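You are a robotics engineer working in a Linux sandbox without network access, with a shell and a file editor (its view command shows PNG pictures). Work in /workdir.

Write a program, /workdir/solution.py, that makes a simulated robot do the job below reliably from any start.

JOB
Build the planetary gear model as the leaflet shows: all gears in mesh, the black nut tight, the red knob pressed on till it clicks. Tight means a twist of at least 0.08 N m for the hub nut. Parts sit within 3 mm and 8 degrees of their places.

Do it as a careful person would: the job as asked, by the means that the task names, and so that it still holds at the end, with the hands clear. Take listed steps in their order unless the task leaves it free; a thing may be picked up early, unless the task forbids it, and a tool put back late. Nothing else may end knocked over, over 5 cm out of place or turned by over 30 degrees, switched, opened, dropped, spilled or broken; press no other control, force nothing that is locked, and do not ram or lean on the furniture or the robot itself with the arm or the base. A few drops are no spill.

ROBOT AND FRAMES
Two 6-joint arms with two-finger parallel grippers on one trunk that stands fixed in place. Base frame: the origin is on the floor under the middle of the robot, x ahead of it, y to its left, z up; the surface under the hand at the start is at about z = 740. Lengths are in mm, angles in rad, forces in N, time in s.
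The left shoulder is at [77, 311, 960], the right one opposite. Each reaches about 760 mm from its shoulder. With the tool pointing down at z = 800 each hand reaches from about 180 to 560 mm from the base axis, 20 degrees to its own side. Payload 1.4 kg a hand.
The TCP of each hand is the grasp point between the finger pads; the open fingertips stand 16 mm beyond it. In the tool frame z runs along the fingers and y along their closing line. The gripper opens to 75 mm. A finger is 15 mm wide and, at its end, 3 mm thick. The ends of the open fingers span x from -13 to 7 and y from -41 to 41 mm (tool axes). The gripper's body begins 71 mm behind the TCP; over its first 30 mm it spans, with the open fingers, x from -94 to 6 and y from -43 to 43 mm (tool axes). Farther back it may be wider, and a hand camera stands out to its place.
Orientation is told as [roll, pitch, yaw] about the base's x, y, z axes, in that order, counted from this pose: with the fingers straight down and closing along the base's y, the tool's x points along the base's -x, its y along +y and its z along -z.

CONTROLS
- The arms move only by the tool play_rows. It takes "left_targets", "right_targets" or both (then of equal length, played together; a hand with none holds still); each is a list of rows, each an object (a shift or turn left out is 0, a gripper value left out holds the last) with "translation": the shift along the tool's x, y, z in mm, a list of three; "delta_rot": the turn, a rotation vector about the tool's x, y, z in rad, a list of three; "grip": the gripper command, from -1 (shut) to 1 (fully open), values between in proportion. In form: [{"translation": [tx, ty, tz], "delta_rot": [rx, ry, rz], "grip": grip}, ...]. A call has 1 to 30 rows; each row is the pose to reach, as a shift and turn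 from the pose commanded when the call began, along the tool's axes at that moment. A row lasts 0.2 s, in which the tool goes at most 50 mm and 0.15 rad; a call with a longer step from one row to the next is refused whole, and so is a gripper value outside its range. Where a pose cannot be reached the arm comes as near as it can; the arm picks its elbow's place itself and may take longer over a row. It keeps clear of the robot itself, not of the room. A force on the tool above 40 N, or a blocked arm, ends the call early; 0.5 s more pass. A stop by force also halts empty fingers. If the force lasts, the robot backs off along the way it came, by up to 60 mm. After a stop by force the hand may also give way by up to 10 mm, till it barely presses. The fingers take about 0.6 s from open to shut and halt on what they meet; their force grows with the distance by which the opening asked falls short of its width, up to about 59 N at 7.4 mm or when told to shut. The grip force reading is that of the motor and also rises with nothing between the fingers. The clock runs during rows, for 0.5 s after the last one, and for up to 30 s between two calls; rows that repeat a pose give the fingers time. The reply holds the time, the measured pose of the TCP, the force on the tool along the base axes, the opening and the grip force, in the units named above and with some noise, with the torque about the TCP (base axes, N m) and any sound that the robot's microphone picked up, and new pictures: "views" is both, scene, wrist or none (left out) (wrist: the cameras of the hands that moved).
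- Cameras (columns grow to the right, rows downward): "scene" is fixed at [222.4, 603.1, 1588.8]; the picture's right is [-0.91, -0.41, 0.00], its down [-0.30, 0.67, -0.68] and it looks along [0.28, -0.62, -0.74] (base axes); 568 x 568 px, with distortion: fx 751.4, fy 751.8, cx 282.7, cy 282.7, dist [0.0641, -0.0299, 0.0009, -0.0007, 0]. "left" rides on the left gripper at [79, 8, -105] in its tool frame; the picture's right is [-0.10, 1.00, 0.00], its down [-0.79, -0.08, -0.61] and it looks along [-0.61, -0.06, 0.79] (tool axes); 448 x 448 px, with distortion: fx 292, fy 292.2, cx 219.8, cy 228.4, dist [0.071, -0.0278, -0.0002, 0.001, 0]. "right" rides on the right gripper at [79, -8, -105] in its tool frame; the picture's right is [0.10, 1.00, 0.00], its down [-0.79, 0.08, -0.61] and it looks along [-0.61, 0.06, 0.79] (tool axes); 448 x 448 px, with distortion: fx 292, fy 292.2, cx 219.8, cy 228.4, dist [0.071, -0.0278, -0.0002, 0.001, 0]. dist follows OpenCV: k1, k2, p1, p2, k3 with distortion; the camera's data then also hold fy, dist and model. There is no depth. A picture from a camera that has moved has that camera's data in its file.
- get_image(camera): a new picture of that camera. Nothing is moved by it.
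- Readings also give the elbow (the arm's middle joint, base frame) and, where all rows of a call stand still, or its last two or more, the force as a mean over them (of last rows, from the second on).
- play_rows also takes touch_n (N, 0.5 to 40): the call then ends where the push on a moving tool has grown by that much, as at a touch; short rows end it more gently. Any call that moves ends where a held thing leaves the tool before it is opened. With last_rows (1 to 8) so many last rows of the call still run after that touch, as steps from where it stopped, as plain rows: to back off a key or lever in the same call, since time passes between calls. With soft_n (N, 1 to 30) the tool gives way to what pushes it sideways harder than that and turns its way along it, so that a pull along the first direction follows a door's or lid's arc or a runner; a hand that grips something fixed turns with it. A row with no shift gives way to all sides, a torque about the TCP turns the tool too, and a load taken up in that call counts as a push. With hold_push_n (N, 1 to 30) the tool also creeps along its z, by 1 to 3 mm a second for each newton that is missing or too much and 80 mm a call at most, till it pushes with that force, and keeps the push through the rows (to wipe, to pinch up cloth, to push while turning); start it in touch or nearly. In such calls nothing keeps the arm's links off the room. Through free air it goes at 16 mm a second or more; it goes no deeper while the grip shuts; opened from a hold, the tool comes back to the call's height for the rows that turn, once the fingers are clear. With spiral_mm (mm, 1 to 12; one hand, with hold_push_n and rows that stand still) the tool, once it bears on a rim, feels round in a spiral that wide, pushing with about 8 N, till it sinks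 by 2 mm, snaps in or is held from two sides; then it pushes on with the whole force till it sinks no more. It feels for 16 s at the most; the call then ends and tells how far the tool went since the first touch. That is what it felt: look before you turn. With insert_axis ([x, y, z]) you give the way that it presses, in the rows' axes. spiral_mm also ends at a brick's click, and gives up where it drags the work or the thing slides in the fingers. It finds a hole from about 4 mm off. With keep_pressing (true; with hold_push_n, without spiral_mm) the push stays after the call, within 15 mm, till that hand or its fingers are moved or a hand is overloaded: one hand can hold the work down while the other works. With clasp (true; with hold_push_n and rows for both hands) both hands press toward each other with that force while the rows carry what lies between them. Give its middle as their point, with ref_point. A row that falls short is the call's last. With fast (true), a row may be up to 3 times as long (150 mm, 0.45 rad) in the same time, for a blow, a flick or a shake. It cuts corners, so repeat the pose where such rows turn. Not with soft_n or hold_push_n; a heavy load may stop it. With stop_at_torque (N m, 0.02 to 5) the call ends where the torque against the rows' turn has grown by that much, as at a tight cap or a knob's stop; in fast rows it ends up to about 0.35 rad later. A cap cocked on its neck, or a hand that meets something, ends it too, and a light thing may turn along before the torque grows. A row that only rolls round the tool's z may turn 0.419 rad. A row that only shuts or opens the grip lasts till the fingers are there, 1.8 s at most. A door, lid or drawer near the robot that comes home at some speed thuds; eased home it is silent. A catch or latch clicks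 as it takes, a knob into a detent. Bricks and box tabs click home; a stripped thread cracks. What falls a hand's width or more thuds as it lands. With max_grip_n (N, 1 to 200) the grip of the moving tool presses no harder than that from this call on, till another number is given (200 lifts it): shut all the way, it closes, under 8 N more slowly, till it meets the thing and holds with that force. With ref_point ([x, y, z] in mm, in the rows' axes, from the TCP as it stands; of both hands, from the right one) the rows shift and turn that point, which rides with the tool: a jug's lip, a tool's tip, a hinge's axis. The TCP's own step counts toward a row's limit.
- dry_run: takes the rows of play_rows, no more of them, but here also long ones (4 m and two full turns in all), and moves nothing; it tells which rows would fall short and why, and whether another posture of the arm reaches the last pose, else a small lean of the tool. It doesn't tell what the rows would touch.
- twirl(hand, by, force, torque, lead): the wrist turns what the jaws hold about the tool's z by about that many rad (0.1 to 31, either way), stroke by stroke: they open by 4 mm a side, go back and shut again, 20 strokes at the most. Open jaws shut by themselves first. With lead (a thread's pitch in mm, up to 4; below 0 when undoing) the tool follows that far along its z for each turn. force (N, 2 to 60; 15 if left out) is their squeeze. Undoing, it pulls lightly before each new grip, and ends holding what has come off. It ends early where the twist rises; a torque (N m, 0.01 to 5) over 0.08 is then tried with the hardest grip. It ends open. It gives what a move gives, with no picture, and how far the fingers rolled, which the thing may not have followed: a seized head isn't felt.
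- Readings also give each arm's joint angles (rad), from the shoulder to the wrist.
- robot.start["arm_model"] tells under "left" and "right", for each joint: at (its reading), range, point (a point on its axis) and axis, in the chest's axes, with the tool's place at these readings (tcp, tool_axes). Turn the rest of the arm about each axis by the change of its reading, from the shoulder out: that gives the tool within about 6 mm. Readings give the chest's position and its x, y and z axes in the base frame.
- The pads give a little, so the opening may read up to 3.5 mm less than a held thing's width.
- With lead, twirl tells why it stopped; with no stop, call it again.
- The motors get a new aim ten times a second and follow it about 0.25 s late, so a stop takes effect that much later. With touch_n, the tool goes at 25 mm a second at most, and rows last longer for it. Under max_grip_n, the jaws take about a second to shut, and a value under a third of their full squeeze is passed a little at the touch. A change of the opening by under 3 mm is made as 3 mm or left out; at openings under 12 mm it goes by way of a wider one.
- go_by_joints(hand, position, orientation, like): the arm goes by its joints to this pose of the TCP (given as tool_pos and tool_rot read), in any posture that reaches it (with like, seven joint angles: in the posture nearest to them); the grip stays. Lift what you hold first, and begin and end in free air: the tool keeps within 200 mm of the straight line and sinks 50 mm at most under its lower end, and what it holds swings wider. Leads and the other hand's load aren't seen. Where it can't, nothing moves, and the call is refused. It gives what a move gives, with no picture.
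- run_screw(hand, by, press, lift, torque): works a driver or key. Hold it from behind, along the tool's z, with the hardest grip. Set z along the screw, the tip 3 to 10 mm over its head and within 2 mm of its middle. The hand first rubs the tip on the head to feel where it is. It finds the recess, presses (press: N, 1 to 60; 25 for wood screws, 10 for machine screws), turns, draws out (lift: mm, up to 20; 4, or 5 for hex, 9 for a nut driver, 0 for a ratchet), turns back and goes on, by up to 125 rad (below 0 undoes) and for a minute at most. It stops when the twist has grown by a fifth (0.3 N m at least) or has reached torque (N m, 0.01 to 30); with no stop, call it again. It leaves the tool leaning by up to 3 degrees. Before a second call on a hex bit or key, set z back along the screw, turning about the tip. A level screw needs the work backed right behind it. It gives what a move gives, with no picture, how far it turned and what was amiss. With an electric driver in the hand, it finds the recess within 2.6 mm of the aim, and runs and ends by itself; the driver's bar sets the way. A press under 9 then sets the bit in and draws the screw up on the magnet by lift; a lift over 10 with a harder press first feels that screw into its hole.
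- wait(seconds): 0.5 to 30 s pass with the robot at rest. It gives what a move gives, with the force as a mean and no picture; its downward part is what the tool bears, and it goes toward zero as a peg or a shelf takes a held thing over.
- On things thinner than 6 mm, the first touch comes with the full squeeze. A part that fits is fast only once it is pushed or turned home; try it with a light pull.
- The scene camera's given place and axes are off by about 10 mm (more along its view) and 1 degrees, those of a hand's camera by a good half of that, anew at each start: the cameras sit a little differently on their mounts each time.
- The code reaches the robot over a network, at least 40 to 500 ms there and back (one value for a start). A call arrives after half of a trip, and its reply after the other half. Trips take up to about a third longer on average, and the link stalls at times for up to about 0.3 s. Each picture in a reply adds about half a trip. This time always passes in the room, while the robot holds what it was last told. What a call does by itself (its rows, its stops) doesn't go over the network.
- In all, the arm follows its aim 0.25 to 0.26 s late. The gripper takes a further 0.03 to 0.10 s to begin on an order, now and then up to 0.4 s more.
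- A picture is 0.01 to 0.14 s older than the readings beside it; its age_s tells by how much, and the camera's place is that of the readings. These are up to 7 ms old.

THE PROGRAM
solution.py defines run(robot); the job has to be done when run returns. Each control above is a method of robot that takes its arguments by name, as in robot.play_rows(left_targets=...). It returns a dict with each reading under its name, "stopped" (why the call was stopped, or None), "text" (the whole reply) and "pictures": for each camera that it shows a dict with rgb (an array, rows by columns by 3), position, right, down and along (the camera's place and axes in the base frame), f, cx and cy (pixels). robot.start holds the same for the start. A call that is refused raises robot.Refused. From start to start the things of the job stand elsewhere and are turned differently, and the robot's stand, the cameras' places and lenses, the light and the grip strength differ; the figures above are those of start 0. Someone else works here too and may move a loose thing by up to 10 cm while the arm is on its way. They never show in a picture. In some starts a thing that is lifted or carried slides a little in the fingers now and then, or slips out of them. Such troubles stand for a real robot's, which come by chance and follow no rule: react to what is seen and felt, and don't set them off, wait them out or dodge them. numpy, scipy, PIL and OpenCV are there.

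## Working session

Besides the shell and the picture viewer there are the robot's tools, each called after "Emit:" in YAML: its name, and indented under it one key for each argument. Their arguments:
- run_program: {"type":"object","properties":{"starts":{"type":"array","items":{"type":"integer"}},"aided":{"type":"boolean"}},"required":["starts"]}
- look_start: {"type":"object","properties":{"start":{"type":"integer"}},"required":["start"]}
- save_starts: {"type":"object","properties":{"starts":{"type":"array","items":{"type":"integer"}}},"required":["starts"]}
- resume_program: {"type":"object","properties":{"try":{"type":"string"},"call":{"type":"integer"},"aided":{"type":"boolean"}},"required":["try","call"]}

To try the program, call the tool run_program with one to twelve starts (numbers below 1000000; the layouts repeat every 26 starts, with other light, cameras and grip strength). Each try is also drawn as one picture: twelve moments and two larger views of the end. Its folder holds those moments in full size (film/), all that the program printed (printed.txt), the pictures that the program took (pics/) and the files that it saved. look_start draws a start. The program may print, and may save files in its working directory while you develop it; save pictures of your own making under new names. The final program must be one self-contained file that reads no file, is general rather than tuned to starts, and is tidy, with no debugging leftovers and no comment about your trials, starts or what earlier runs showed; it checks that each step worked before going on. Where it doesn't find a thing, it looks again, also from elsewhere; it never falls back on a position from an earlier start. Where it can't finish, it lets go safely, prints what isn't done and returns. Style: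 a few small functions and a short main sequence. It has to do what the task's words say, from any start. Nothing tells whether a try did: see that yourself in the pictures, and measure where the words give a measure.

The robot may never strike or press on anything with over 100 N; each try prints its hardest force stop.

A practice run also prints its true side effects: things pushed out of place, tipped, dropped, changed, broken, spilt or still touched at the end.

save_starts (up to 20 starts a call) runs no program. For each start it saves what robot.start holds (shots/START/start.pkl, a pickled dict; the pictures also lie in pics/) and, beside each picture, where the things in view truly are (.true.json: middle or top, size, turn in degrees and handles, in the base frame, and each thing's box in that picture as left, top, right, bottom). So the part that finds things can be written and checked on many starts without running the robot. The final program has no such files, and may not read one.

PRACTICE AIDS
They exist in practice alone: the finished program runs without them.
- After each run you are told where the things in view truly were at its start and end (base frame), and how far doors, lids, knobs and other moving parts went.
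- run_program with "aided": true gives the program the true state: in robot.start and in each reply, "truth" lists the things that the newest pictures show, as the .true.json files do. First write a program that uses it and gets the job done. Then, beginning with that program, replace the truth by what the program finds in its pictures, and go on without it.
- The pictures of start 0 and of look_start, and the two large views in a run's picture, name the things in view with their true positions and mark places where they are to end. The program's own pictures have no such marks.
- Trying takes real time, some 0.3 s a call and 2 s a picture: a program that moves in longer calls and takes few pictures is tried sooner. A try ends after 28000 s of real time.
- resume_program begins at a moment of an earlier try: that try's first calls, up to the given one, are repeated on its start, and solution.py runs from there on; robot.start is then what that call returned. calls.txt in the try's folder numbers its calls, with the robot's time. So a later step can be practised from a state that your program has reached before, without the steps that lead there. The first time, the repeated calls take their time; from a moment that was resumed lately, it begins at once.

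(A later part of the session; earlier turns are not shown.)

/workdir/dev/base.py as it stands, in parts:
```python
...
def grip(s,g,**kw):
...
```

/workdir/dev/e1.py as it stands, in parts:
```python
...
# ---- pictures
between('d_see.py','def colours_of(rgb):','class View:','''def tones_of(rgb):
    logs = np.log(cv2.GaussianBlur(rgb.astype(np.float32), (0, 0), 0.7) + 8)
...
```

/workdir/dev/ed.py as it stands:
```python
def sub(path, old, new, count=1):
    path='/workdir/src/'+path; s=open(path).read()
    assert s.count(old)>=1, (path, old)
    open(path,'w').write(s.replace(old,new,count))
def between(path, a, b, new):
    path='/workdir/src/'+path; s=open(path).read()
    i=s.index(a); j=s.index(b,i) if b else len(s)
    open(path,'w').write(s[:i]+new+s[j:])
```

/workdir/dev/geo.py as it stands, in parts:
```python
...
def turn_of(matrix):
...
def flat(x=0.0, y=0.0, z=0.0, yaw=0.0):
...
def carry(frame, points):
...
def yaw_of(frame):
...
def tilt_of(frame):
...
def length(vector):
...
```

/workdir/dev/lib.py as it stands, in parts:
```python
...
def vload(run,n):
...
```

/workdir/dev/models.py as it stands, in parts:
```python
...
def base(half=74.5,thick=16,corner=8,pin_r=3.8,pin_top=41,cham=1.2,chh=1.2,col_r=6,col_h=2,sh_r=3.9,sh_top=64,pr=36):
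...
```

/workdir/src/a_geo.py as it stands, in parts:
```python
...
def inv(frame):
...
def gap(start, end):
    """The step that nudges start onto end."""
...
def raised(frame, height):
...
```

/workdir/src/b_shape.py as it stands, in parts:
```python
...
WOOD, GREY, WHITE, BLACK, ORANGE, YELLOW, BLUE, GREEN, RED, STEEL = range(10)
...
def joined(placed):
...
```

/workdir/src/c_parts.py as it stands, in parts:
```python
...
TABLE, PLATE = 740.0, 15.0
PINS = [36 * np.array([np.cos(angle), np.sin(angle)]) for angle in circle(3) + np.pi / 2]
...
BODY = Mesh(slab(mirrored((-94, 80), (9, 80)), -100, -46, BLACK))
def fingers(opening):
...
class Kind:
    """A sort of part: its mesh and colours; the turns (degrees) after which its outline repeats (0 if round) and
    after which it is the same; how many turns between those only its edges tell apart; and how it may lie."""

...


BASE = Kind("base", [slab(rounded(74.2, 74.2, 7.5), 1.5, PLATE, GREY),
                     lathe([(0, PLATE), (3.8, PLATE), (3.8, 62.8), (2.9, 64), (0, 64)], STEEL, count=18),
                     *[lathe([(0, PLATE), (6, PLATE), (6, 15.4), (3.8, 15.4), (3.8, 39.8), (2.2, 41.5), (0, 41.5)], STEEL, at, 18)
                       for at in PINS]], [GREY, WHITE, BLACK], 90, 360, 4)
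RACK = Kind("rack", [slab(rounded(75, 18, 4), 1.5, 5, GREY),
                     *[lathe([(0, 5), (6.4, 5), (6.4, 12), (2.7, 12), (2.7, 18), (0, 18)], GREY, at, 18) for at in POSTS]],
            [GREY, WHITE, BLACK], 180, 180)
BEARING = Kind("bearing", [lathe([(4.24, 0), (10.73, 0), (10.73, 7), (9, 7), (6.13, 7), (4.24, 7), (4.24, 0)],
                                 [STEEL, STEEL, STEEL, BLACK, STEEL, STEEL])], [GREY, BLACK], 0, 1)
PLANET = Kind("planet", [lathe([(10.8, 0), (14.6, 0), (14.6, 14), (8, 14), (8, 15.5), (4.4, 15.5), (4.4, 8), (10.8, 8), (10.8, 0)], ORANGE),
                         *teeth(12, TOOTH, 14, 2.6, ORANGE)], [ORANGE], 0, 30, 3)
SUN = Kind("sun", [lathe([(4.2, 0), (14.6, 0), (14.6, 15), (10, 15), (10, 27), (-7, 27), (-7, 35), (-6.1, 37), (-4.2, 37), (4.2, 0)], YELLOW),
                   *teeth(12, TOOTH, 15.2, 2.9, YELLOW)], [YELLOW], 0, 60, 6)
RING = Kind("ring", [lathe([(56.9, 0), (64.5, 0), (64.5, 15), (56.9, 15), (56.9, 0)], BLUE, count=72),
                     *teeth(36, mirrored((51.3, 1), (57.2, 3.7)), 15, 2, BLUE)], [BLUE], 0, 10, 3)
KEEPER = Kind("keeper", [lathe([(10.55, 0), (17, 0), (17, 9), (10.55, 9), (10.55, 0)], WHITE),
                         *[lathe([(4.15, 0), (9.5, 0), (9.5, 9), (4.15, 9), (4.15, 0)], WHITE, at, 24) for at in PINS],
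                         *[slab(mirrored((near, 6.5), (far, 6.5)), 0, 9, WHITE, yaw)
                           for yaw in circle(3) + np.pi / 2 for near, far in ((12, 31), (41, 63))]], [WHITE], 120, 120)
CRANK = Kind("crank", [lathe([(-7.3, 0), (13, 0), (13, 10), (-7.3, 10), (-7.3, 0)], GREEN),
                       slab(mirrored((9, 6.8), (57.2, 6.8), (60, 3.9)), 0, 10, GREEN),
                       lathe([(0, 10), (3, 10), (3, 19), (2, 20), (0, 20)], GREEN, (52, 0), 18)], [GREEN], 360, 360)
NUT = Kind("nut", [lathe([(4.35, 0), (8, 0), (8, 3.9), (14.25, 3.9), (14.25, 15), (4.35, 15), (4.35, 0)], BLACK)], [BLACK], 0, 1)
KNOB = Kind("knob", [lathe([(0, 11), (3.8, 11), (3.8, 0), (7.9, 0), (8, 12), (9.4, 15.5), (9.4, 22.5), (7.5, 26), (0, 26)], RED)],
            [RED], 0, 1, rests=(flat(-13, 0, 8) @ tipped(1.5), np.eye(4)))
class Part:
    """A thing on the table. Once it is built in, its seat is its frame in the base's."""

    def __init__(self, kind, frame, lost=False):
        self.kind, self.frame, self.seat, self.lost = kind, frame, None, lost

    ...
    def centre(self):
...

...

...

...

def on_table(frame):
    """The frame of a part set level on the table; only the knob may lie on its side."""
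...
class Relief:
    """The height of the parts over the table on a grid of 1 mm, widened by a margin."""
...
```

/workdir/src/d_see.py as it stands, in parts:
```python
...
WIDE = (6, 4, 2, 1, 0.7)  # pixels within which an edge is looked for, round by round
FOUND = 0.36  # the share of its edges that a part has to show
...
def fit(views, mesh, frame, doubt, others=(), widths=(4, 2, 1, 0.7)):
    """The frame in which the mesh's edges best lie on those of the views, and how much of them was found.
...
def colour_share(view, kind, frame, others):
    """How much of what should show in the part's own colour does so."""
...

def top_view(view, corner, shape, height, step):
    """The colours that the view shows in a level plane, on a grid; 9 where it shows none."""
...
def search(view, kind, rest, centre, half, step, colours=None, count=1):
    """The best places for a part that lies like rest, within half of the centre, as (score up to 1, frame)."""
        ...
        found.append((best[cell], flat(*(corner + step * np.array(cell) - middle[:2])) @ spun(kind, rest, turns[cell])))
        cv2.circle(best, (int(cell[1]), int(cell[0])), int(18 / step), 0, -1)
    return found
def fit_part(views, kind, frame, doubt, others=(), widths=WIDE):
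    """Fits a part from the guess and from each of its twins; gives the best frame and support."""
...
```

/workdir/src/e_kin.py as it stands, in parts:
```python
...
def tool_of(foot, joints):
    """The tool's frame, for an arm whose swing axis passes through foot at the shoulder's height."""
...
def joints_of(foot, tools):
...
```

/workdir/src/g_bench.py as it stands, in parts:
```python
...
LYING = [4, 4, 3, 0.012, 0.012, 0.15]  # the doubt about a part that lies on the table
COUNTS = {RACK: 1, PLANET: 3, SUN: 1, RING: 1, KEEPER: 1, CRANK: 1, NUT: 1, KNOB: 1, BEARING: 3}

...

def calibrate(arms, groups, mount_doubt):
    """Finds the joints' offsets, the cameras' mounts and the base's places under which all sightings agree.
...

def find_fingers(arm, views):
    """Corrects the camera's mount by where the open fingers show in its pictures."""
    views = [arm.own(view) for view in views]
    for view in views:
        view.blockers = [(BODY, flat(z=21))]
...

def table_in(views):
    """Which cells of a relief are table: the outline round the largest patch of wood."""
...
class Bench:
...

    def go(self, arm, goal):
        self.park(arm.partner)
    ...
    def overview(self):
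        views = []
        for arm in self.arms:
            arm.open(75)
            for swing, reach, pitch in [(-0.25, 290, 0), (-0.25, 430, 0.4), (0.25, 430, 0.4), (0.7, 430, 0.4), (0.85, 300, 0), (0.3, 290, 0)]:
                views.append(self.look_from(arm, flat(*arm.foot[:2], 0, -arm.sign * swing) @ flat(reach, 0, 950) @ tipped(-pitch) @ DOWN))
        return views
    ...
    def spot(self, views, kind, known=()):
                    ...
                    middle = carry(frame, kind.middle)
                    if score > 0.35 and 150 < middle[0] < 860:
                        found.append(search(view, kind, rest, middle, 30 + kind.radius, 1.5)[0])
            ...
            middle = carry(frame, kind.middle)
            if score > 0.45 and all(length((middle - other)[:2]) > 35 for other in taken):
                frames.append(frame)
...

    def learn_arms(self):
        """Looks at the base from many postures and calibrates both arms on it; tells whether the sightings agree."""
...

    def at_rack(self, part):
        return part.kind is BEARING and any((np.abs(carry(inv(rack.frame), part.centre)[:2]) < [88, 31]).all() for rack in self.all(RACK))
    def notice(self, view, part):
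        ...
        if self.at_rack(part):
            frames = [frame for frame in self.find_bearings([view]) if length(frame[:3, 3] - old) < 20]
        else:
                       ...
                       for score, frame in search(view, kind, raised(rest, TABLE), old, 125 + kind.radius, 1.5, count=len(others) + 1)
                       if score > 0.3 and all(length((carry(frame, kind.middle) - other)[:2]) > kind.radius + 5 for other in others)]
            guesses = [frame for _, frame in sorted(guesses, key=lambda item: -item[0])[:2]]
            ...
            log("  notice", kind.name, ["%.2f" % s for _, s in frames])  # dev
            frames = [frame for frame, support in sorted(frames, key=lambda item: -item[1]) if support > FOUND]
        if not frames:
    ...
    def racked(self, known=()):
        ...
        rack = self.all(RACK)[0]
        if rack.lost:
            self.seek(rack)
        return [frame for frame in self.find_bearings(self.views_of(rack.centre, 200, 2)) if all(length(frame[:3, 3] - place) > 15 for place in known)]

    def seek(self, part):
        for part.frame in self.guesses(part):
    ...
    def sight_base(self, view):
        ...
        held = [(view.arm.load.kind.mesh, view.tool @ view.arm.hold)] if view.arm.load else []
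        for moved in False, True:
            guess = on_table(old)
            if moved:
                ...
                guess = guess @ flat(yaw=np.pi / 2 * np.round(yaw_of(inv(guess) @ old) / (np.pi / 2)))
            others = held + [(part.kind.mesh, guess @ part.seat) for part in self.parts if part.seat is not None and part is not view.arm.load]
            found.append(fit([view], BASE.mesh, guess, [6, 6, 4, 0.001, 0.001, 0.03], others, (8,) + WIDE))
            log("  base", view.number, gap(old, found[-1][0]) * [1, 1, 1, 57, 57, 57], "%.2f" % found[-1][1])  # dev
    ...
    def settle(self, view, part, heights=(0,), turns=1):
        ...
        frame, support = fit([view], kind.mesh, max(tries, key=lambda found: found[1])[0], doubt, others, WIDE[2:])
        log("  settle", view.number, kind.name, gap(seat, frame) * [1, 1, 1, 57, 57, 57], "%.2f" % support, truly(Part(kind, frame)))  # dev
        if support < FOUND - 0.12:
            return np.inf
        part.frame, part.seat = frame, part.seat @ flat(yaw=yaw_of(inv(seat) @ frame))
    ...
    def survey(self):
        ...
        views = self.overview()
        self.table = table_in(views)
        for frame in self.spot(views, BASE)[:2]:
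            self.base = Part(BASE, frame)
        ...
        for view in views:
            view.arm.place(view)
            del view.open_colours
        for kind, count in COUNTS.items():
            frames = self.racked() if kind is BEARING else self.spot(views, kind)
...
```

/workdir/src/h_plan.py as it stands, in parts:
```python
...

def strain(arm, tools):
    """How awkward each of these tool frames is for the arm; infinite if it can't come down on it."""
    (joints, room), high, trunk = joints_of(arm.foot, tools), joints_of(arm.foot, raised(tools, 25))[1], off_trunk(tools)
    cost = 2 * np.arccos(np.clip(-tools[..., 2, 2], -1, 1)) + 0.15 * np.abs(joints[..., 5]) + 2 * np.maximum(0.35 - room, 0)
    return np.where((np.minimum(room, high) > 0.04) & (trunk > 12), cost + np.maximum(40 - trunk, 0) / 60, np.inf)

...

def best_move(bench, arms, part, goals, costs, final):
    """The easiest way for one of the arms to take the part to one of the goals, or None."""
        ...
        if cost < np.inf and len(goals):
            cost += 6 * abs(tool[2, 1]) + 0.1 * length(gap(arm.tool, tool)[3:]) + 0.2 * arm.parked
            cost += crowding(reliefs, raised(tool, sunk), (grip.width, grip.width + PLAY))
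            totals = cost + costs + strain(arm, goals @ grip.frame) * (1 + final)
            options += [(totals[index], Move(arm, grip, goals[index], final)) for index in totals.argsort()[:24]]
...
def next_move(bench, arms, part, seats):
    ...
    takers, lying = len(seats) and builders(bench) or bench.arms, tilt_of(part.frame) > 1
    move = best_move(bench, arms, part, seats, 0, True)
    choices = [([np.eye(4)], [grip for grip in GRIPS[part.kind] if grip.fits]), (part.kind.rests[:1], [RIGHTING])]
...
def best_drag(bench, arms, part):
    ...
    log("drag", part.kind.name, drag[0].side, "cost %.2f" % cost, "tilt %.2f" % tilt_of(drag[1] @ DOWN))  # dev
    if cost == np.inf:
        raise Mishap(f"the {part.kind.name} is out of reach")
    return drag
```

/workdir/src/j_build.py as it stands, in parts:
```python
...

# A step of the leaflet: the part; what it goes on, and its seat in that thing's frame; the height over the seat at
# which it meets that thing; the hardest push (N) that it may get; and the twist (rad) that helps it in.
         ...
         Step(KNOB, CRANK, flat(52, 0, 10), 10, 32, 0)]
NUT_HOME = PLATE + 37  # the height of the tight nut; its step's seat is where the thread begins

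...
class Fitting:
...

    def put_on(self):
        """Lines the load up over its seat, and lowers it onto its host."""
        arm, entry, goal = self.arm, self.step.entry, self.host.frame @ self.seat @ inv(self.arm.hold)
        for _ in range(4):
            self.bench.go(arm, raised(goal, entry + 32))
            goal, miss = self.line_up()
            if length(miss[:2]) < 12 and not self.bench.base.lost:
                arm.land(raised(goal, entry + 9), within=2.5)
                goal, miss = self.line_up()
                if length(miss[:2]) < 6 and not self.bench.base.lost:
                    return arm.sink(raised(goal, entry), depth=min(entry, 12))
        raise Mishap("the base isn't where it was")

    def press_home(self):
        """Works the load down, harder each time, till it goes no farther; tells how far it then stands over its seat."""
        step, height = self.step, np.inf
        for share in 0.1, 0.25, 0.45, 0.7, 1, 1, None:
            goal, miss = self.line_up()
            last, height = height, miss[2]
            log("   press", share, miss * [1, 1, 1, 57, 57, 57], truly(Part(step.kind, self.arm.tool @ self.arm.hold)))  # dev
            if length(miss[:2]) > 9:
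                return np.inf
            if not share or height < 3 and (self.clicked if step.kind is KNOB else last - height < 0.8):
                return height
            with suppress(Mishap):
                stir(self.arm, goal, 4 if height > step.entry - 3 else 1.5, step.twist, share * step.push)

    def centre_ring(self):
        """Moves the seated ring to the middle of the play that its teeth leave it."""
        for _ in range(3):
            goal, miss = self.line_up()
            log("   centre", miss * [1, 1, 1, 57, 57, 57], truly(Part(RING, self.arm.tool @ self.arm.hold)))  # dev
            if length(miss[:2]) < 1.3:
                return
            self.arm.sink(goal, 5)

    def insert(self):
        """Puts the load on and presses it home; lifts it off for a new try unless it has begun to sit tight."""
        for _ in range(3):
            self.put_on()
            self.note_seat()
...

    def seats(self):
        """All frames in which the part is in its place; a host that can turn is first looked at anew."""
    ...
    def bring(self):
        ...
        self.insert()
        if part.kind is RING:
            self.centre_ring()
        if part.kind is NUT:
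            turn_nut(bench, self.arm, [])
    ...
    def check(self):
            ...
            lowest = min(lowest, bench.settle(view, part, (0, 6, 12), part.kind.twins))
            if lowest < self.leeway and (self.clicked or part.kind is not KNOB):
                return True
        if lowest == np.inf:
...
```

```bash
cd /workdir/dev; cat > e2.py <<'EOF'
from ed import *
between('g_bench.py','def calibrate(','def table_in(','''def calibrate(arms, groups):
    """Corrects the arms so that all sightings of the base agree. A group holds the sightings of one place, each as
    (view, the base's frame in the camera's). Gives the last place; or None, and changes nothing, if they don't agree."""
    guesses, before = [group[0][0].pose @ group[0][1] for group in groups], [arm.errors for arm in arms]

    def places(values):
        return [flat(*guess[:2, 3] + 30 * part[:2], TABLE, yaw_of(guess) + 0.2 * part[2]) for guess, part in zip(guesses, values[30:].reshape(-1, 3))]

    def misfit(values):
        for arm, errors in zip(arms, values[:30].reshape(2, 15) * ARM_DOUBT):
            arm.correct(errors)
        gaps = np.ravel([gap(place, tool_of(view.arm.foot, view.joints + view.arm.offsets) @ view.arm.mount @ seen) * [1, 1, 1, 200, 200, 200]
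                         for place, group in zip(places(values), groups) for view, seen in group])
        return np.r_[values, gaps / (1 + gaps ** 2 / 2) ** 0.25]

    values = least_squares(misfit, np.zeros(30 + 3 * len(groups)), max_nfev=30).x
    spread = np.percentile(np.abs(misfit(values)[-6 * len(groups[-1]):]), 70)
    log("calibrated %.2f %.1f" % (spread, np.abs(values).max()), [a.errors * ([1e3] * 6 + [1] * 3 + [1e3] * 3 + [1] * 3) for a in arms], truly(Part(BASE, places(values)[-1])))  # dev
    if spread < 1.5 and np.abs(values).max() < 4.5:
        return places(values)[-1]
    for arm, errors in zip(arms, before):
        arm.correct(errors)


def find_fingers(arm, views):
    """Corrects the camera's mount by where the open fingers show in its pictures."""
    views = [arm.own(view) for view in views if view.arm is arm]
    for view in views:
        view.blockers = [(BODY, flat(20))]
    frame, support = fit(views, fingers(views[0].opening), np.eye(4), [6, 6, 6, 0.002, 0.002, 0.002], widths=(12, 8) + WIDE)
    log("fingers", frame[:3, 3], support)  # dev
    if support < FOUND:
        raise Mishap(f"the {arm.side} camera doesn't show the fingers")
    arm.seen_mount = inv(frame) @ arm.seen_mount
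    arm.correct(arm.errors)


''')
sub('g_bench.py','COUNTS = ','''ARM_DOUBT = np.r_[0.007, 0.006, 0.006, 0.045, 0.035, 0.045, [0.5] * 3, [0.007] * 3, 3, 3, 2]  # that about an arm's errors
COUNTS = ''')
sub('g_bench.py','''    def go(self, arm, goal):''','''    def within_reach(self, point):
        cell = np.clip((point[:2] - Relief.CORNER).astype(int), 0, np.subtract(Relief.SHAPE, 1))
        return self.table[tuple(cell)] and point[0] > 190 and any(length((point - arm.foot)[:2]) < 790 for arm in self.arms)

    def go(self, arm, goal):''')
sub('g_bench.py','if score > 0.35 and 150 < middle[0] < 860:','if score > 0.35 and self.within_reach(middle):')
sub('g_bench.py','if score > 0.45 and all(','if score > 0.45 and self.within_reach(middle) and all(')
between('g_bench.py','    def learn_arms(self):','    def at_rack(','''    def varied_views(self, arm):
        """Pictures of the base from postures that differ as much as they can."""
        arm.open(75)
        for distance in 240, 300, 370:
            frames = viewpoints(arm, self.base.centre - [0, 0, 12], distance, self.parts, pitches=(-0.3, 0, 0.25, 0.5, 0.7))
            if len(frames) > 5:
                break
        joints, chosen = joints_of(arm.foot, np.reshape(frames, (-1, 4, 4)))[0], [0][:len(frames)]
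        while len(chosen) < min(7, len(frames)):
            chosen.append(length((joints[:, None] - joints[chosen]) * [1, 1, 1, 1, 1, 0.5]).min(1).argmax())
        for index in sorted(chosen, key=lambda index: joints[index, 5] + joints[index, 4]):
            yield self.look_from(arm, frames[index])

    def learn_arms(self):
        """Calibrates both arms on the bare base; tells whether their sightings of it agree."""
        group = []
        for view in (view for arm in self.arms for view in self.varied_views(arm)):
            guesses = [frame for score, frame in search(view, BASE, flat(z=TABLE), self.base.centre, 190, 2, count=2) if score > 0.3]
            found = [fit_part([view], BASE, guess, [15, 15, 15, 0.08, 0.08, 0.1], widths=(12, 8, 8) + WIDE) for guess in [*guesses, self.base.frame]]
            frame, support = max(found, key=lambda item: item[1] - (tilt_of(item[0]) > 0.17))
            log("sight", view.number, frame[:3, 3], np.degrees(turn_of(frame)), "%.2f" % support, ["%.2f" % s for _, s in found])  # dev
            if support > 0.44 and tilt_of(frame) <= 0.17:
                group.append((view, inv(view.pose) @ frame))
                self.set_base(on_table(frame))
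        frame = calibrate(self.arms, self.sightings + [group]) if len(group) > 5 else None
        if frame is not None:
            self.set_base(frame)
            self.sightings.append(group)
        return frame is not None

    def find_bearings(self, views, guesses=()):
        """The frames of the bearings at the rack, clearest first."""
        rack, found = self.all(RACK)[0], []
        frame, support = fit_part(views, RACK, rack.frame, [6, 6, 4, 0.012, 0.012, 0.05], widths=(8,) + WIDE)
        log("rack", frame[:3, 3], np.degrees(turn_of(frame)), "%.2f" % support)  # dev
        if support > FOUND:
            rack.frame = frame
        darks = [frame for _, frame in search(views[-1], BEARING, raised(rack.frame, 9), rack.centre, 105, 1.0, [BLACK], 6)]
        for rest in (rest for dark in [*darks, *guesses] for rest in bearing_rests(rack.frame, dark[:3, 3])):
            tilt = 0.1 if tilt_of(inv(rack.frame) @ rest) > 0.1 else 0.02
            found.append(fit(views, BEARING.mesh, rest, [3, 3, 0.7, tilt, tilt, 0.01], [rack.placed], WIDE))
        frames = []
        for frame, support in sorted(found, key=lambda item: -item[1]):
            if all(length((frame - other)[:2, 3]) > 17 for other in frames) and shows(views[-1], BEARING, frame, support, [rack.placed]):
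                frames.append(frame)
                log("  bearing", frame[:3, 3], np.degrees(tilt_of(frame)).round(), "%.2f" % support, truly(Part(BEARING, frame)))  # dev
        return frames

''')
sub('d_see.py','int(18 / step), 0, -1)','int(max(18, kind.radius) / step), 0, -1)')
sub('g_bench.py','self.find_bearings([view]) if','self.find_bearings([view], [part.frame]) if')
sub('g_bench.py','''        self.table = table_in(views)
''','''        for arm in self.arms:
            find_fingers(arm, views)
        self.table = table_in(views)
''')
sub('g_bench.py','''            view.arm.place(view)
            del view.open_colours
''','''            view.arm.place(view)
        self.table = table_in(views)
''')
sub('g_bench.py','''            find_fingers(arm, views)
''','''            find_fingers(arm, views)
        for view in views:
            view.arm.place(view)
''')
EOF
python e2.py
cat > t14.py <<'EOF'
from lib import *
import re
T=[];F=[]
for run in sorted(glob.glob('../runs/025_start*')):
    name=run.split('/')[-1]
    ns=[int(m[1]) for l in open(run+'/log.txt') if (m:=re.search(r'noticed (\d+) bearing',l))]
    if name[-2:]=='32': continue
    ns=ns[:6]
    if name[-2:]=='36': ns=list(range(25,62))
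    for n in ns:
        v=vload(name,n)
        tb=[np.array(t['centre']) for t in v.d['truth'] if t['name'].startswith('ball')]
        rack=[p for p in v.parts if p.kind is RACK]
        if not rack or v.load or length(v.tool[:2,3]-rack[0].centre[:2])>110: continue
        rack=rack[0]; rack.frame,rs=fit_part([v],RACK,rack.frame,[6,6,4,.012,.012,.05],widths=(8,)+WIDE)
        found=[]
        for _,dark in search(v, BEARING, raised(rack.frame, 9), rack.centre, 105, 1.0, [BLACK], 6):
            for rest in bearing_rests(rack.frame, dark[:3, 3]):
                tilt = 0.1 if tilt_of(inv(rack.frame) @ rest) > 0.1 else 0.02
                found.append(fit([v], BEARING.mesh, rest, [3, 3, 0.7, tilt, tilt, 0.01], [rack.placed], WIDE))
        frames=[];line=''
        for frame, support in sorted(found, key=lambda item: -item[1]):
            if all(length((frame - other)[:2, 3]) > 17 for other in frames):
                frames.append(frame); sh=colour_share(v,BEARING,frame,[rack.placed]); d=min([length((t-frame[:3,3])[:2]) for t in tb]+[99])
                if support>0.15: line+=' %s%.2f/%.2f(%d)'%('T' if d<20 else 'f',support,sh,d)
        print(name[-2:],n,'rack %.2f'%rs,line,flush=True)
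EOF
time python t14.py
```

```text
26 44 rack 0.50  T0.56/0.85(5) T0.49/0.92(4) T0.41/1.00(5) f0.21/0.00(37) f0.21/0.00(75) f0.20/0.00(73)
26 45 rack 0.48  T0.60/0.95(5) T0.53/0.84(4) T0.37/1.00(5) f0.27/0.09(68) f0.23/0.12(26) f0.17/0.00(44)
26 54 rack 0.52  T0.63/0.94(3) T0.43/1.00(4) f0.27/0.00(52) f0.26/0.00(61) f0.21/0.00(65) f0.19/0.00(73)
26 55 rack 0.52  T0.62/0.92(3) T0.42/1.00(4) f0.32/0.12(53) f0.23/0.00(53) f0.19/0.00(66)
26 64 rack 0.54  T0.44/1.00(3) f0.27/0.00(87) f0.23/0.00(73) f0.19/0.00(66) f0.15/0.00(62)
26 65 rack 0.54  T0.42/1.00(4) f0.27/0.03(97) f0.19/0.00(65) f0.18/0.00(51)
27 28 rack 0.51  T0.56/0.53(6) T0.54/0.59(8) T0.46/0.85(10) f0.17/0.00(56)
27 29 rack 0.47  T0.63/0.70(8) T0.43/1.00(10) f0.20/0.00(33) f0.18/0.00(86) f0.16/0.00(46)
27 38 rack 0.55  T0.53/0.44(8) T0.52/0.32(6) f0.29/0.00(87) f0.25/0.10(66)
27 39 rack 0.50  T0.57/0.86(3) T0.47/1.00(4) f0.31/0.00(54) f0.21/0.00(45)
27 48 rack 0.58  T0.56/1.00(10) f0.25/0.00(99) f0.25/0.00(99) f0.22/0.12(57) f0.21/0.36(55) f0.19/0.91(88)
27 49 rack 0.64  T0.64/0.67(11) f0.21/0.00(99) f0.17/0.76(63)
28 42 rack 0.66  T0.67/0.60(8) T0.59/1.00(6)
28 43 rack 0.60  T0.65/0.69(9) T0.44/1.00(7) f0.20/0.00(35) f0.19/0.00(66)
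28 52 rack 0.64  T0.64/0.17(6) T0.60/0.85(5)
28 53 rack 0.60  T0.64/0.27(7) T0.59/0.99(6) f0.16/0.00(49)
28 74 rack 0.59  T0.54/1.00(7) f0.27/0.00(99) f0.22/0.00(99)
28 75 rack 0.58  T0.47/1.00(7) f0.26/0.01(99)
29 28 rack 0.54  T0.59/0.74(9) T0.57/0.80(10) T0.47/1.00(10) f0.26/0.03(51) f0.21/0.00(69)
29 29 rack 0.51  T0.61/0.46(10) T0.58/0.84(11) T0.43/1.00(11) f0.32/0.07(51) T0.21/0.02(13)
29 38 rack 0.55  T0.54/0.82(11) T0.53/1.00(11) f0.25/0.00(65) f0.20/0.00(78) f0.16/0.00(73)
29 39 rack 0.54  T0.56/0.86(11) T0.48/1.00(11) f0.24/0.00(63) f0.20/0.00(60) T0.19/0.00(15)
29 49 rack 0.59  T0.57/0.67(10) f0.18/0.00(56) T0.18/0.00(15) f0.15/0.00(38)
29 50 rack 0.57  T0.46/1.00(10) f0.25/0.00(44) T0.19/0.00(15) f0.16/0.00(35)
30 37 rack 0.59  T0.66/0.58(4) T0.65/0.98(3) T0.65/0.62(3) f0.25/0.00(58) f0.15/0.00(73)
30 38 rack 0.55  T0.66/0.68(3) T0.65/1.00(3) T0.63/0.61(3) f0.36/0.51(53)
30 47 rack 0.61  T0.65/0.66(3) T0.65/0.97(3) f0.19/0.00(69) f0.17/0.07(99)
30 48 rack 0.59  T0.67/0.69(4) T0.61/1.00(4) f0.28/0.02(52) f0.24/0.00(56)
30 57 rack 0.61  T0.63/0.99(3) f0.15/0.00(66)
30 58 rack 0.60  T0.61/0.98(4) f0.30/0.12(99) f0.26/0.00(54)
31 26 rack 0.56  T0.67/0.81(9) T0.64/0.82(10) T0.64/0.97(9) f0.18/0.00(55)
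31 27 rack 0.52  T0.67/0.90(9) T0.59/1.00(8) f0.18/0.00(42)
31 40 rack 0.58  T0.64/0.75(17) T0.59/1.00(17) f0.17/0.00(67) f0.17/0.00(58)
31 41 rack 0.56  T0.65/0.74(18) T0.56/1.00(18) f0.31/0.00(51) f0.17/0.00(48) f0.16/0.00(45)
33 36 rack 0.32  T0.56/0.86(15) f0.49/1.00(42) f0.25/0.07(99)
33 37 rack 0.34  f0.60/0.85(93) f0.46/1.00(40) f0.17/0.02(99) f0.16/0.00(76)
33 46 rack 0.33  T0.52/1.00(15)
33 47 rack 0.35  T0.44/1.00(16) f0.23/0.05(99) f0.16/0.00(70)
34 42 rack 0.55  T0.60/0.90(15) T0.56/0.89(14) T0.50/1.00(16) f0.28/0.00(66) f0.18/0.00(82) f0.18/0.00(33)
34 43 rack 0.52  T0.60/0.82(12) T0.59/0.95(14) T0.47/1.00(15) f0.19/0.00(57)
34 52 rack 0.57  T0.60/0.92(13) T0.54/1.00(14) f0.28/0.00(79) f0.19/0.00(61)
34 53 rack 0.56  T0.65/0.95(13) T0.47/1.00(13) f0.23/0.03(63) f0.20/0.00(60)
34 62 rack 0.62  T0.65/0.96(14) f0.27/0.04(99) f0.25/0.02(62) f0.20/0.00(99)
34 63 rack 0.56  T0.47/1.00(13) f0.27/0.06(99) f0.18/0.00(51) f0.17/0.00(68)
35 36 rack 0.55  T0.68/0.92(13) T0.68/0.94(13) T0.55/1.00(13) f0.21/0.00(62)
35 37 rack 0.53  T0.65/0.93(11) T0.53/1.00(12) f0.25/0.00(59)
35 46 rack 0.58  T0.63/0.96(13) T0.55/1.00(13) f0.29/0.06(55)
35 47 rack 0.57  T0.66/0.99(11) T0.53/1.00(11) f0.28/0.00(40) f0.26/0.05(54)
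35 56 rack 0.59  T0.54/1.00(11)
35 57 rack 0.58  T0.52/1.00(11) f0.24/0.00(47) f0.24/0.06(99)
36 26 rack 0.50  T0.59/0.70(18) T0.55/0.90(18) T0.46/1.00(18) f0.16/0.00(92)
36 27 rack 0.50  T0.54/0.61(19) T0.47/1.00(18) T0.39/1.00(18) f0.23/0.29(53)
36 28 rack 0.50  T0.60/0.82(18) f0.40/1.00(22) f0.22/0.00(41)
36 29 rack 0.46  T0.60/1.00(18) f0.57/1.00(21) f0.30/1.00(22)
36 30 rack 0.52  T0.54/0.72(18) T0.49/0.91(18) T0.44/1.00(18) f0.18/0.00(80)
36 31 rack 0.50  T0.58/0.73(19) T0.45/1.00(18) T0.38/1.00(19) f0.18/0.00(46) f0.16/0.00(58)
36 40 rack 0.51  T0.47/0.99(19) T0.42/1.00(18) f0.19/0.00(62) f0.15/0.16(45)
36 41 rack 0.52  T0.49/0.94(18) T0.30/0.96(17) f0.17/0.00(48)
36 42 rack 0.50  T0.62/0.60(19) T0.56/0.62(19) f0.18/0.00(39) f0.17/0.00(87)
36 43 rack 0.57  f0.44/1.00(23)
36 44 rack 0.52  f0.66/1.00(22) f0.36/0.99(22)
36 53 rack 0.52  T0.45/1.00(18) f0.22/0.00(99) f0.15/0.00(94)
36 54 rack 0.56  T0.35/0.87(16) f0.25/0.00(99) f0.18/0.21(44) f0.15/0.00(86)
36 55 rack 0.54  T0.32/0.67(17) f0.26/0.00(99) f0.23/0.00(77) f0.17/0.02(52)
36 56 rack 0.53  T0.48/1.00(17) f0.24/0.00(99) f0.15/0.00(95)
36 57 rack 0.54  T0.32/0.90(17) f0.25/0.00(99) f0.19/0.00(91) f0.17/0.22(45)
36 58 rack 0.52  T0.43/1.00(18) f0.23/0.00(99) f0.15/0.07(45)
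36 59 rack 0.55  T0.33/0.89(18) f0.24/0.00(99) f0.19/0.00(93) f0.17/0.23(43) f0.15/0.00(86)
36 60 rack 0.52  f0.43/1.00(20) f0.23/0.00(99) f0.17/0.00(93)
36 61 rack 0.54  T0.33/0.88(17) f0.25/0.00(99) f0.20/0.00(93) f0.16/0.19(46)
37 43 rack 0.57  T0.61/0.77(13) T0.59/0.64(14) T0.54/1.00(13)
37 44 rack 0.53  T0.61/0.67(14) T0.53/0.53(13) T0.51/1.00(14) T0.19/0.12(9)
37 73 rack 0.58  T0.63/0.78(13) T0.58/1.00(13) f0.28/0.05(37) f0.21/0.00(63)
37 74 rack 0.57  T0.66/0.77(14) T0.58/1.00(15) f0.28/0.06(34) f0.16/0.00(54)
real	0m31.697s
user	0m30.813s
sys	0m0.714s
```

```bash
cd /workdir/dev; cat > e3.py <<'EOF'
from ed import *
sub('d_see.py','def top_view(','''def shows(view, kind, frame, support, others):
    """Whether enough of a part's edges and colour show; steel mirrors so much that a bearing needs more."""
    return support > 0.22 and support + colour_share(view, kind, frame, others) / 3 > (0.5 if kind is BEARING else 0.42)


def top_view(''')
sub('c_parts.py','[GREY, WHITE, BLACK], 90','[WHITE, BLACK, GREY], 90')
sub('c_parts.py','[GREY, WHITE, BLACK], 180','[WHITE, BLACK, GREY], 180')
sub('c_parts.py','its mesh and colours; the turns (degrees) after which its outline repeats (0 if round) and\n    after which it is the same;','its mesh; its colours, the main one last; the turns (degrees) after which its outline repeats\n    (0 if round) and after which it is the same;')
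sub('c_parts.py','''"""A thing on the table. Once it is built in, its seat is its frame in the base's."""''','''"""A thing on the table. Once it is put on, its seat is its frame in the base's; it is home once that is checked."""''')
sub('c_parts.py','self.kind, self.frame, self.seat, self.lost = kind, frame, None, lost','self.kind, self.frame, self.seat, self.lost, self.home = kind, frame, None, lost, False')
sub('g_bench.py','''if score > 0.3 and all(length((carry(frame, kind.middle) - other)[:2]) > kind.radius + 5 for other in others)]''','''if score > 0.3 and self.within_reach(carry(frame, kind.middle))
                       and all(length((carry(frame, kind.middle) - other)[:2]) > kind.radius + 5 for other in others)]''')
sub('g_bench.py','''key=lambda item: -item[1]) if support > FOUND]''','''key=lambda item: -item[1])
                      if support > FOUND and shows(view, kind, frame, support, self.around(part))]''')
between('g_bench.py','''        if rack.lost:
''','    def seek(','''        views = [] if rack.lost else self.views_of(rack.centre, 200, 2)
        if not views or self.notice(views[0], rack) > 25:
            self.seek(rack)
            views = self.views_of(rack.centre, 200, 2)
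        return [frame for frame in self.find_bearings(views) if all(length(frame[:3, 3] - place) > 15 for place in known)]

''')
sub('g_bench.py','''        for moved in False, True:
''','''        fast = [part for part in self.all(KEEPER) if part.home]
        mesh = joined([(BASE.mesh, np.eye(4))] + [(KEEPER.mesh, part.seat) for part in fast])
        for moved in False, True:
''')
sub('g_bench.py','part.seat is not None and part is not view.arm.load]','part.seat is not None and part not in (view.arm.load, *fast)]')
sub('g_bench.py','found.append(fit([view], BASE.mesh, guess,','found.append(fit([view], mesh, guess,')
sub('g_bench.py','''        if support < FOUND - 0.12:
''','''        if not shows(view, kind, frame, support, others):
''')
sub('g_bench.py','''"%.2f" % support, truly(Part(kind, frame)))''','''"%.2f" % support, "col %.2f" % colour_share(view, kind, frame, others), truly(Part(kind, frame)))''')
# ---- plan
sub('h_plan.py','''def strain(arm, tools):
    """How awkward each of these tool frames is for the arm; infinite if it can't come down on it."""''','''def strain(arm, tools, spare=0.04):
    """How awkward each of these tool frames is for the arm; infinite if it can't come down on it with some rad to spare."""''')
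sub('h_plan.py','(np.minimum(room, high) > 0.04)','(np.minimum(room, high) > spare)')
sub('h_plan.py','def best_move(bench, arms, part, goals, costs, final):','def best_move(bench, arms, part, goals, costs, final, spare=0.04):')
sub('h_plan.py','''            cost += 6 * abs(tool[2, 1]) + 0.1 * length(gap(arm.tool, tool)[3:]) + 0.2 * arm.parked
''','''            way = gap(arm.tool, tool)
            cost += 6 * abs(tool[2, 1]) + 0.1 * length(way[3:]) + 0.2 * arm.parked - (length(way[:2]) < 25 and length(way[3:]) < 0.07)
''')
sub('h_plan.py','strain(arm, goals @ grip.frame) * (1 + final)','strain(arm, goals @ grip.frame, spare) * (1 + final)')
sub('h_plan.py','move = best_move(bench, arms, part, seats, 0, True)','move = best_move(bench, arms, part, seats, 0, True, 0.28 if builders(bench) else 0.04)')
sub('h_plan.py','''    if cost == np.inf:
        raise''','''    if cost == np.inf:
        part.lost = True
        raise''')
# ---- build
between('j_build.py','# A step of the leaflet','NUT_HOME','''# A step of the leaflet: the part; what it goes on, and its seat in that thing's frame; the heights over the seat at which
# it meets that thing and is guided by it; the hardest push (N); and the circling (mm) and twist (rad) that help it in.
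Step = namedtuple("Step", "kind host seat entry guided push sweep twist")
STEPS = [*[Step(BEARING, BASE, flat(*pin, PLATE + 0.4), 26, 23, 32, 4, 0.05) for pin in PINS],
         *[Step(PLANET, BASE, flat(*pin, PLATE + 1.3), 18, 15, 30, 4, 0.1) for pin in PINS],
         Step(SUN, BASE, flat(z=PLATE + 0.5), 48, 45, 12, 4, 0.25),
         Step(RING, BASE, flat(z=PLATE + 0.5), 15, 13, 5, 1, 0.11),
         Step(KEEPER, BASE, flat(z=PLATE + 16.7), 13, 10, 20, 4, 0.03),
         Step(CRANK, SUN, flat(z=27.1), 11, 8.5, 20, 3, 0.15),
         Step(NUT, BASE, flat(z=PLATE + 44), 5, 3, 6, 4, 0),
         Step(KNOB, CRANK, flat(52, 0, 10), 10, 5.5, 32, 3.5, 0)]
''')
between('j_build.py','    def put_on(self):','    def seats(self):','''    def put_on(self):
        """Lines the load up over its seat, and lowers it onto its host."""
        arm, base, entry, goal = self.arm, self.bench.base, self.step.entry, self.host.frame @ self.seat @ inv(self.arm.hold)
        for _ in range(5):
            self.bench.go(arm, raised(goal, entry + 32 + 80 * base.lost))
            goal, miss = self.line_up()
            if length(miss[:2]) < 12 and miss[2] < entry + 60 and not base.lost:
                arm.land(raised(goal, entry + 9), within=2.5)
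                goal, miss = self.line_up()
                if length(miss[:2]) < 6 and not base.lost:
                    return arm.sink(raised(goal, entry), depth=min(entry, 12))
        raise Mishap("the base isn't where it was")

    def press_home(self):
        """Works the load down till it goes no farther: gently till it is guided, then harder each time.
        Tells how far it then stands over its seat."""
        step, height = self.step, np.inf
        for share in 0.1, 0.25, 0.45, 0.7, 1, 1, None:
            goal, miss = self.line_up()
            last, height, guided = height, miss[2], miss[2] < step.guided
            log("   press", share, miss * [1, 1, 1, 57, 57, 57], truly(Part(step.kind, self.arm.tool @ self.arm.hold)))  # dev
            if length(miss[:2]) > 8:
                self.part.seat = None
                raise Mishap(f"the {step.kind.name} has slid aside")
            if not share or share > 0.5 and not guided or height < 3 and (self.clicked if step.kind is KNOB else last - height < 0.8):
                return height
            with suppress(Mishap):
                stir(self.arm, goal, min(step.sweep, 1.5 if guided else 4), step.twist, step.push * min(share, 1 if guided else 0.2))

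    def centre_ring(self):
        """Moves the seated ring to the middle of its play, and tells whether it gets there: it can't if it is a tooth
        out at one of the planets."""
        for attempt in range(5):
            goal, miss = self.line_up()
            log("   centre", miss * [1, 1, 1, 57, 57, 57], truly(Part(RING, self.arm.tool @ self.arm.hold)))  # dev
            if length(miss[:2]) < 1.25 or attempt == 4:
                return length(miss[:2]) < 1.25
            self.arm.sink(flat(*-0.15 * attempt * miss[:2]) @ goal, 4)

    def insert(self):
        """Puts the load on and presses it home; lifts it off for a new try unless it has begun to sit tight."""
        kind = self.step.kind
        for _ in range(4):
            self.put_on()
            self.note_seat()
            height = self.press_home()
            if height < (self.step.guided - 1 if kind in (BEARING, KNOB) else 3) and (kind is not RING or self.centre_ring()):
                return
            self.part.seat = None
            self.arm.rise(self.step.entry + 15 - min(height, self.step.entry), pace=6)
        raise Mishap(f"the {kind.name} doesn't go on")

''')
sub('j_build.py','''        if part.kind is RING:
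            self.centre_ring()
''','')
sub('j_build.py','''            if lowest < self.leeway and (self.clicked or part.kind is not KNOB):
                return True''','''            part.home = lowest < self.leeway and (self.clicked or part.kind is not KNOB)
            if part.home:
                return True''')
EOF
python e3.py; ./build.sh; cat tp.py
```

```text
1675 ../solution.py
import sys,json; sys.path.insert(0,'dev')
from lib import *
import lib
quiet=len(sys.argv)<2
if quiet: lib.log=lambda *a:None
NAMES={'gear base':BASE,'ball bearing':BEARING,'planet gear':PLANET,'sun gear':SUN,'ring gear':RING,'three-armed keeper':KEEPER,'crank arm':CRANK,'hub nut':NUT,'crank knob':KNOB}
class R: pass
def layout(n,rng=None):
    T={}
    for f in glob.glob(f'/workdir/shots/{n}/pics/*.true.json'):
        d=json.load(open(f)); d=d if isinstance(d,list) else d.get('things',d)
        for t in d: T[(t['name'],tuple(t['centre']))]=t
    r=R(); r.start=pickle.load(open(f'/workdir/shots/{n}/start.pkl','rb'))
    b=Bench(r); b.table=np.zeros(Relief.SHAPE,np.uint8); b.table[90:,150:1220]=1
    for t in T.values():
        k=NAMES.get(t['name'])
        if k is None: continue
        c=np.array(t['centre']); yaw=np.radians(t['yaw']) if rng is None else rng.uniform(0,6.3)
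        f=flat(yaw=yaw)@k.rests[0]; f=flat(*(c-carry(f,k.middle))[:2],t['foot_top_z'][0] if k is BEARING else TABLE)@f
        if k is BEARING and t['tilt']>5: f[2,3]=748.5
        b.parts.append(Part(k,f))
    b.base=b.all(BASE)[0]
    return b
for n in ([int(a) for a in sys.argv[1:]] or range(26)):
  for rng in None,np.random.default_rng(n):
    b=layout(n,rng); out=['%s'%b.base.centre[:2].round()]; t=time.time()
    try:
        if not builders(b):
            m=next_move(b,b.arms,b.base,[]); b.set_base(m.goal); out.append('base->%s'%m.goal[:2,3].round())
        out.append('/'.join(a.side[0] for a in builders(b)))
        for st in STEPS:
            loose=[p for p in b.all(st.kind) if p.seat is None]
            if not loose: out.append('(%s missing)'%st.kind.name); 
            if not loose and st.kind in(SUN,CRANK): break
            if not loose: continue
            p=min(loose,key=lambda p:length(p.centre-b.base.centre)); w=st.kind.name[:2]+':'
            for k in range(5):
                m=next_move(b,b.arms,p,b.all(st.host)[0].frame@st.seat@np.array([flat(yaw=y) for y in circle({KEEPER:3,CRANK:6}.get(st.kind,24))]))
                if not m:
                    a,f,g=best_drag(b,b.arms,p); p.frame=g@inv(f)@p.frame; w+='drag%d'%(10*tilt_of(f@DOWN)+.5); continue
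                w+=m.arm.side[0].upper()+'%d'%(10*tilt_of(p.frame@m.grip.frame@DOWN)+.5)+('' if p.kind is not KNOB else '>%d'%(10*tilt_of(m.goal@m.grip.frame@DOWN)+.5))
                p.frame=m.goal if tilt_of(m.goal)>1 or m.final else flat(*m.goal[:2,3],TABLE,yaw_of(m.goal))
                if m.final: p.seat=inv(b.base.frame)@m.goal; break
            else: w+='LOOP'
            out.append(w)
    except Exception as e: out.append('FAIL %s at %s'%(e,p.centre))
    print(n,' '.join(out),'%.0fs'%(time.time()-t),flush=True)
```

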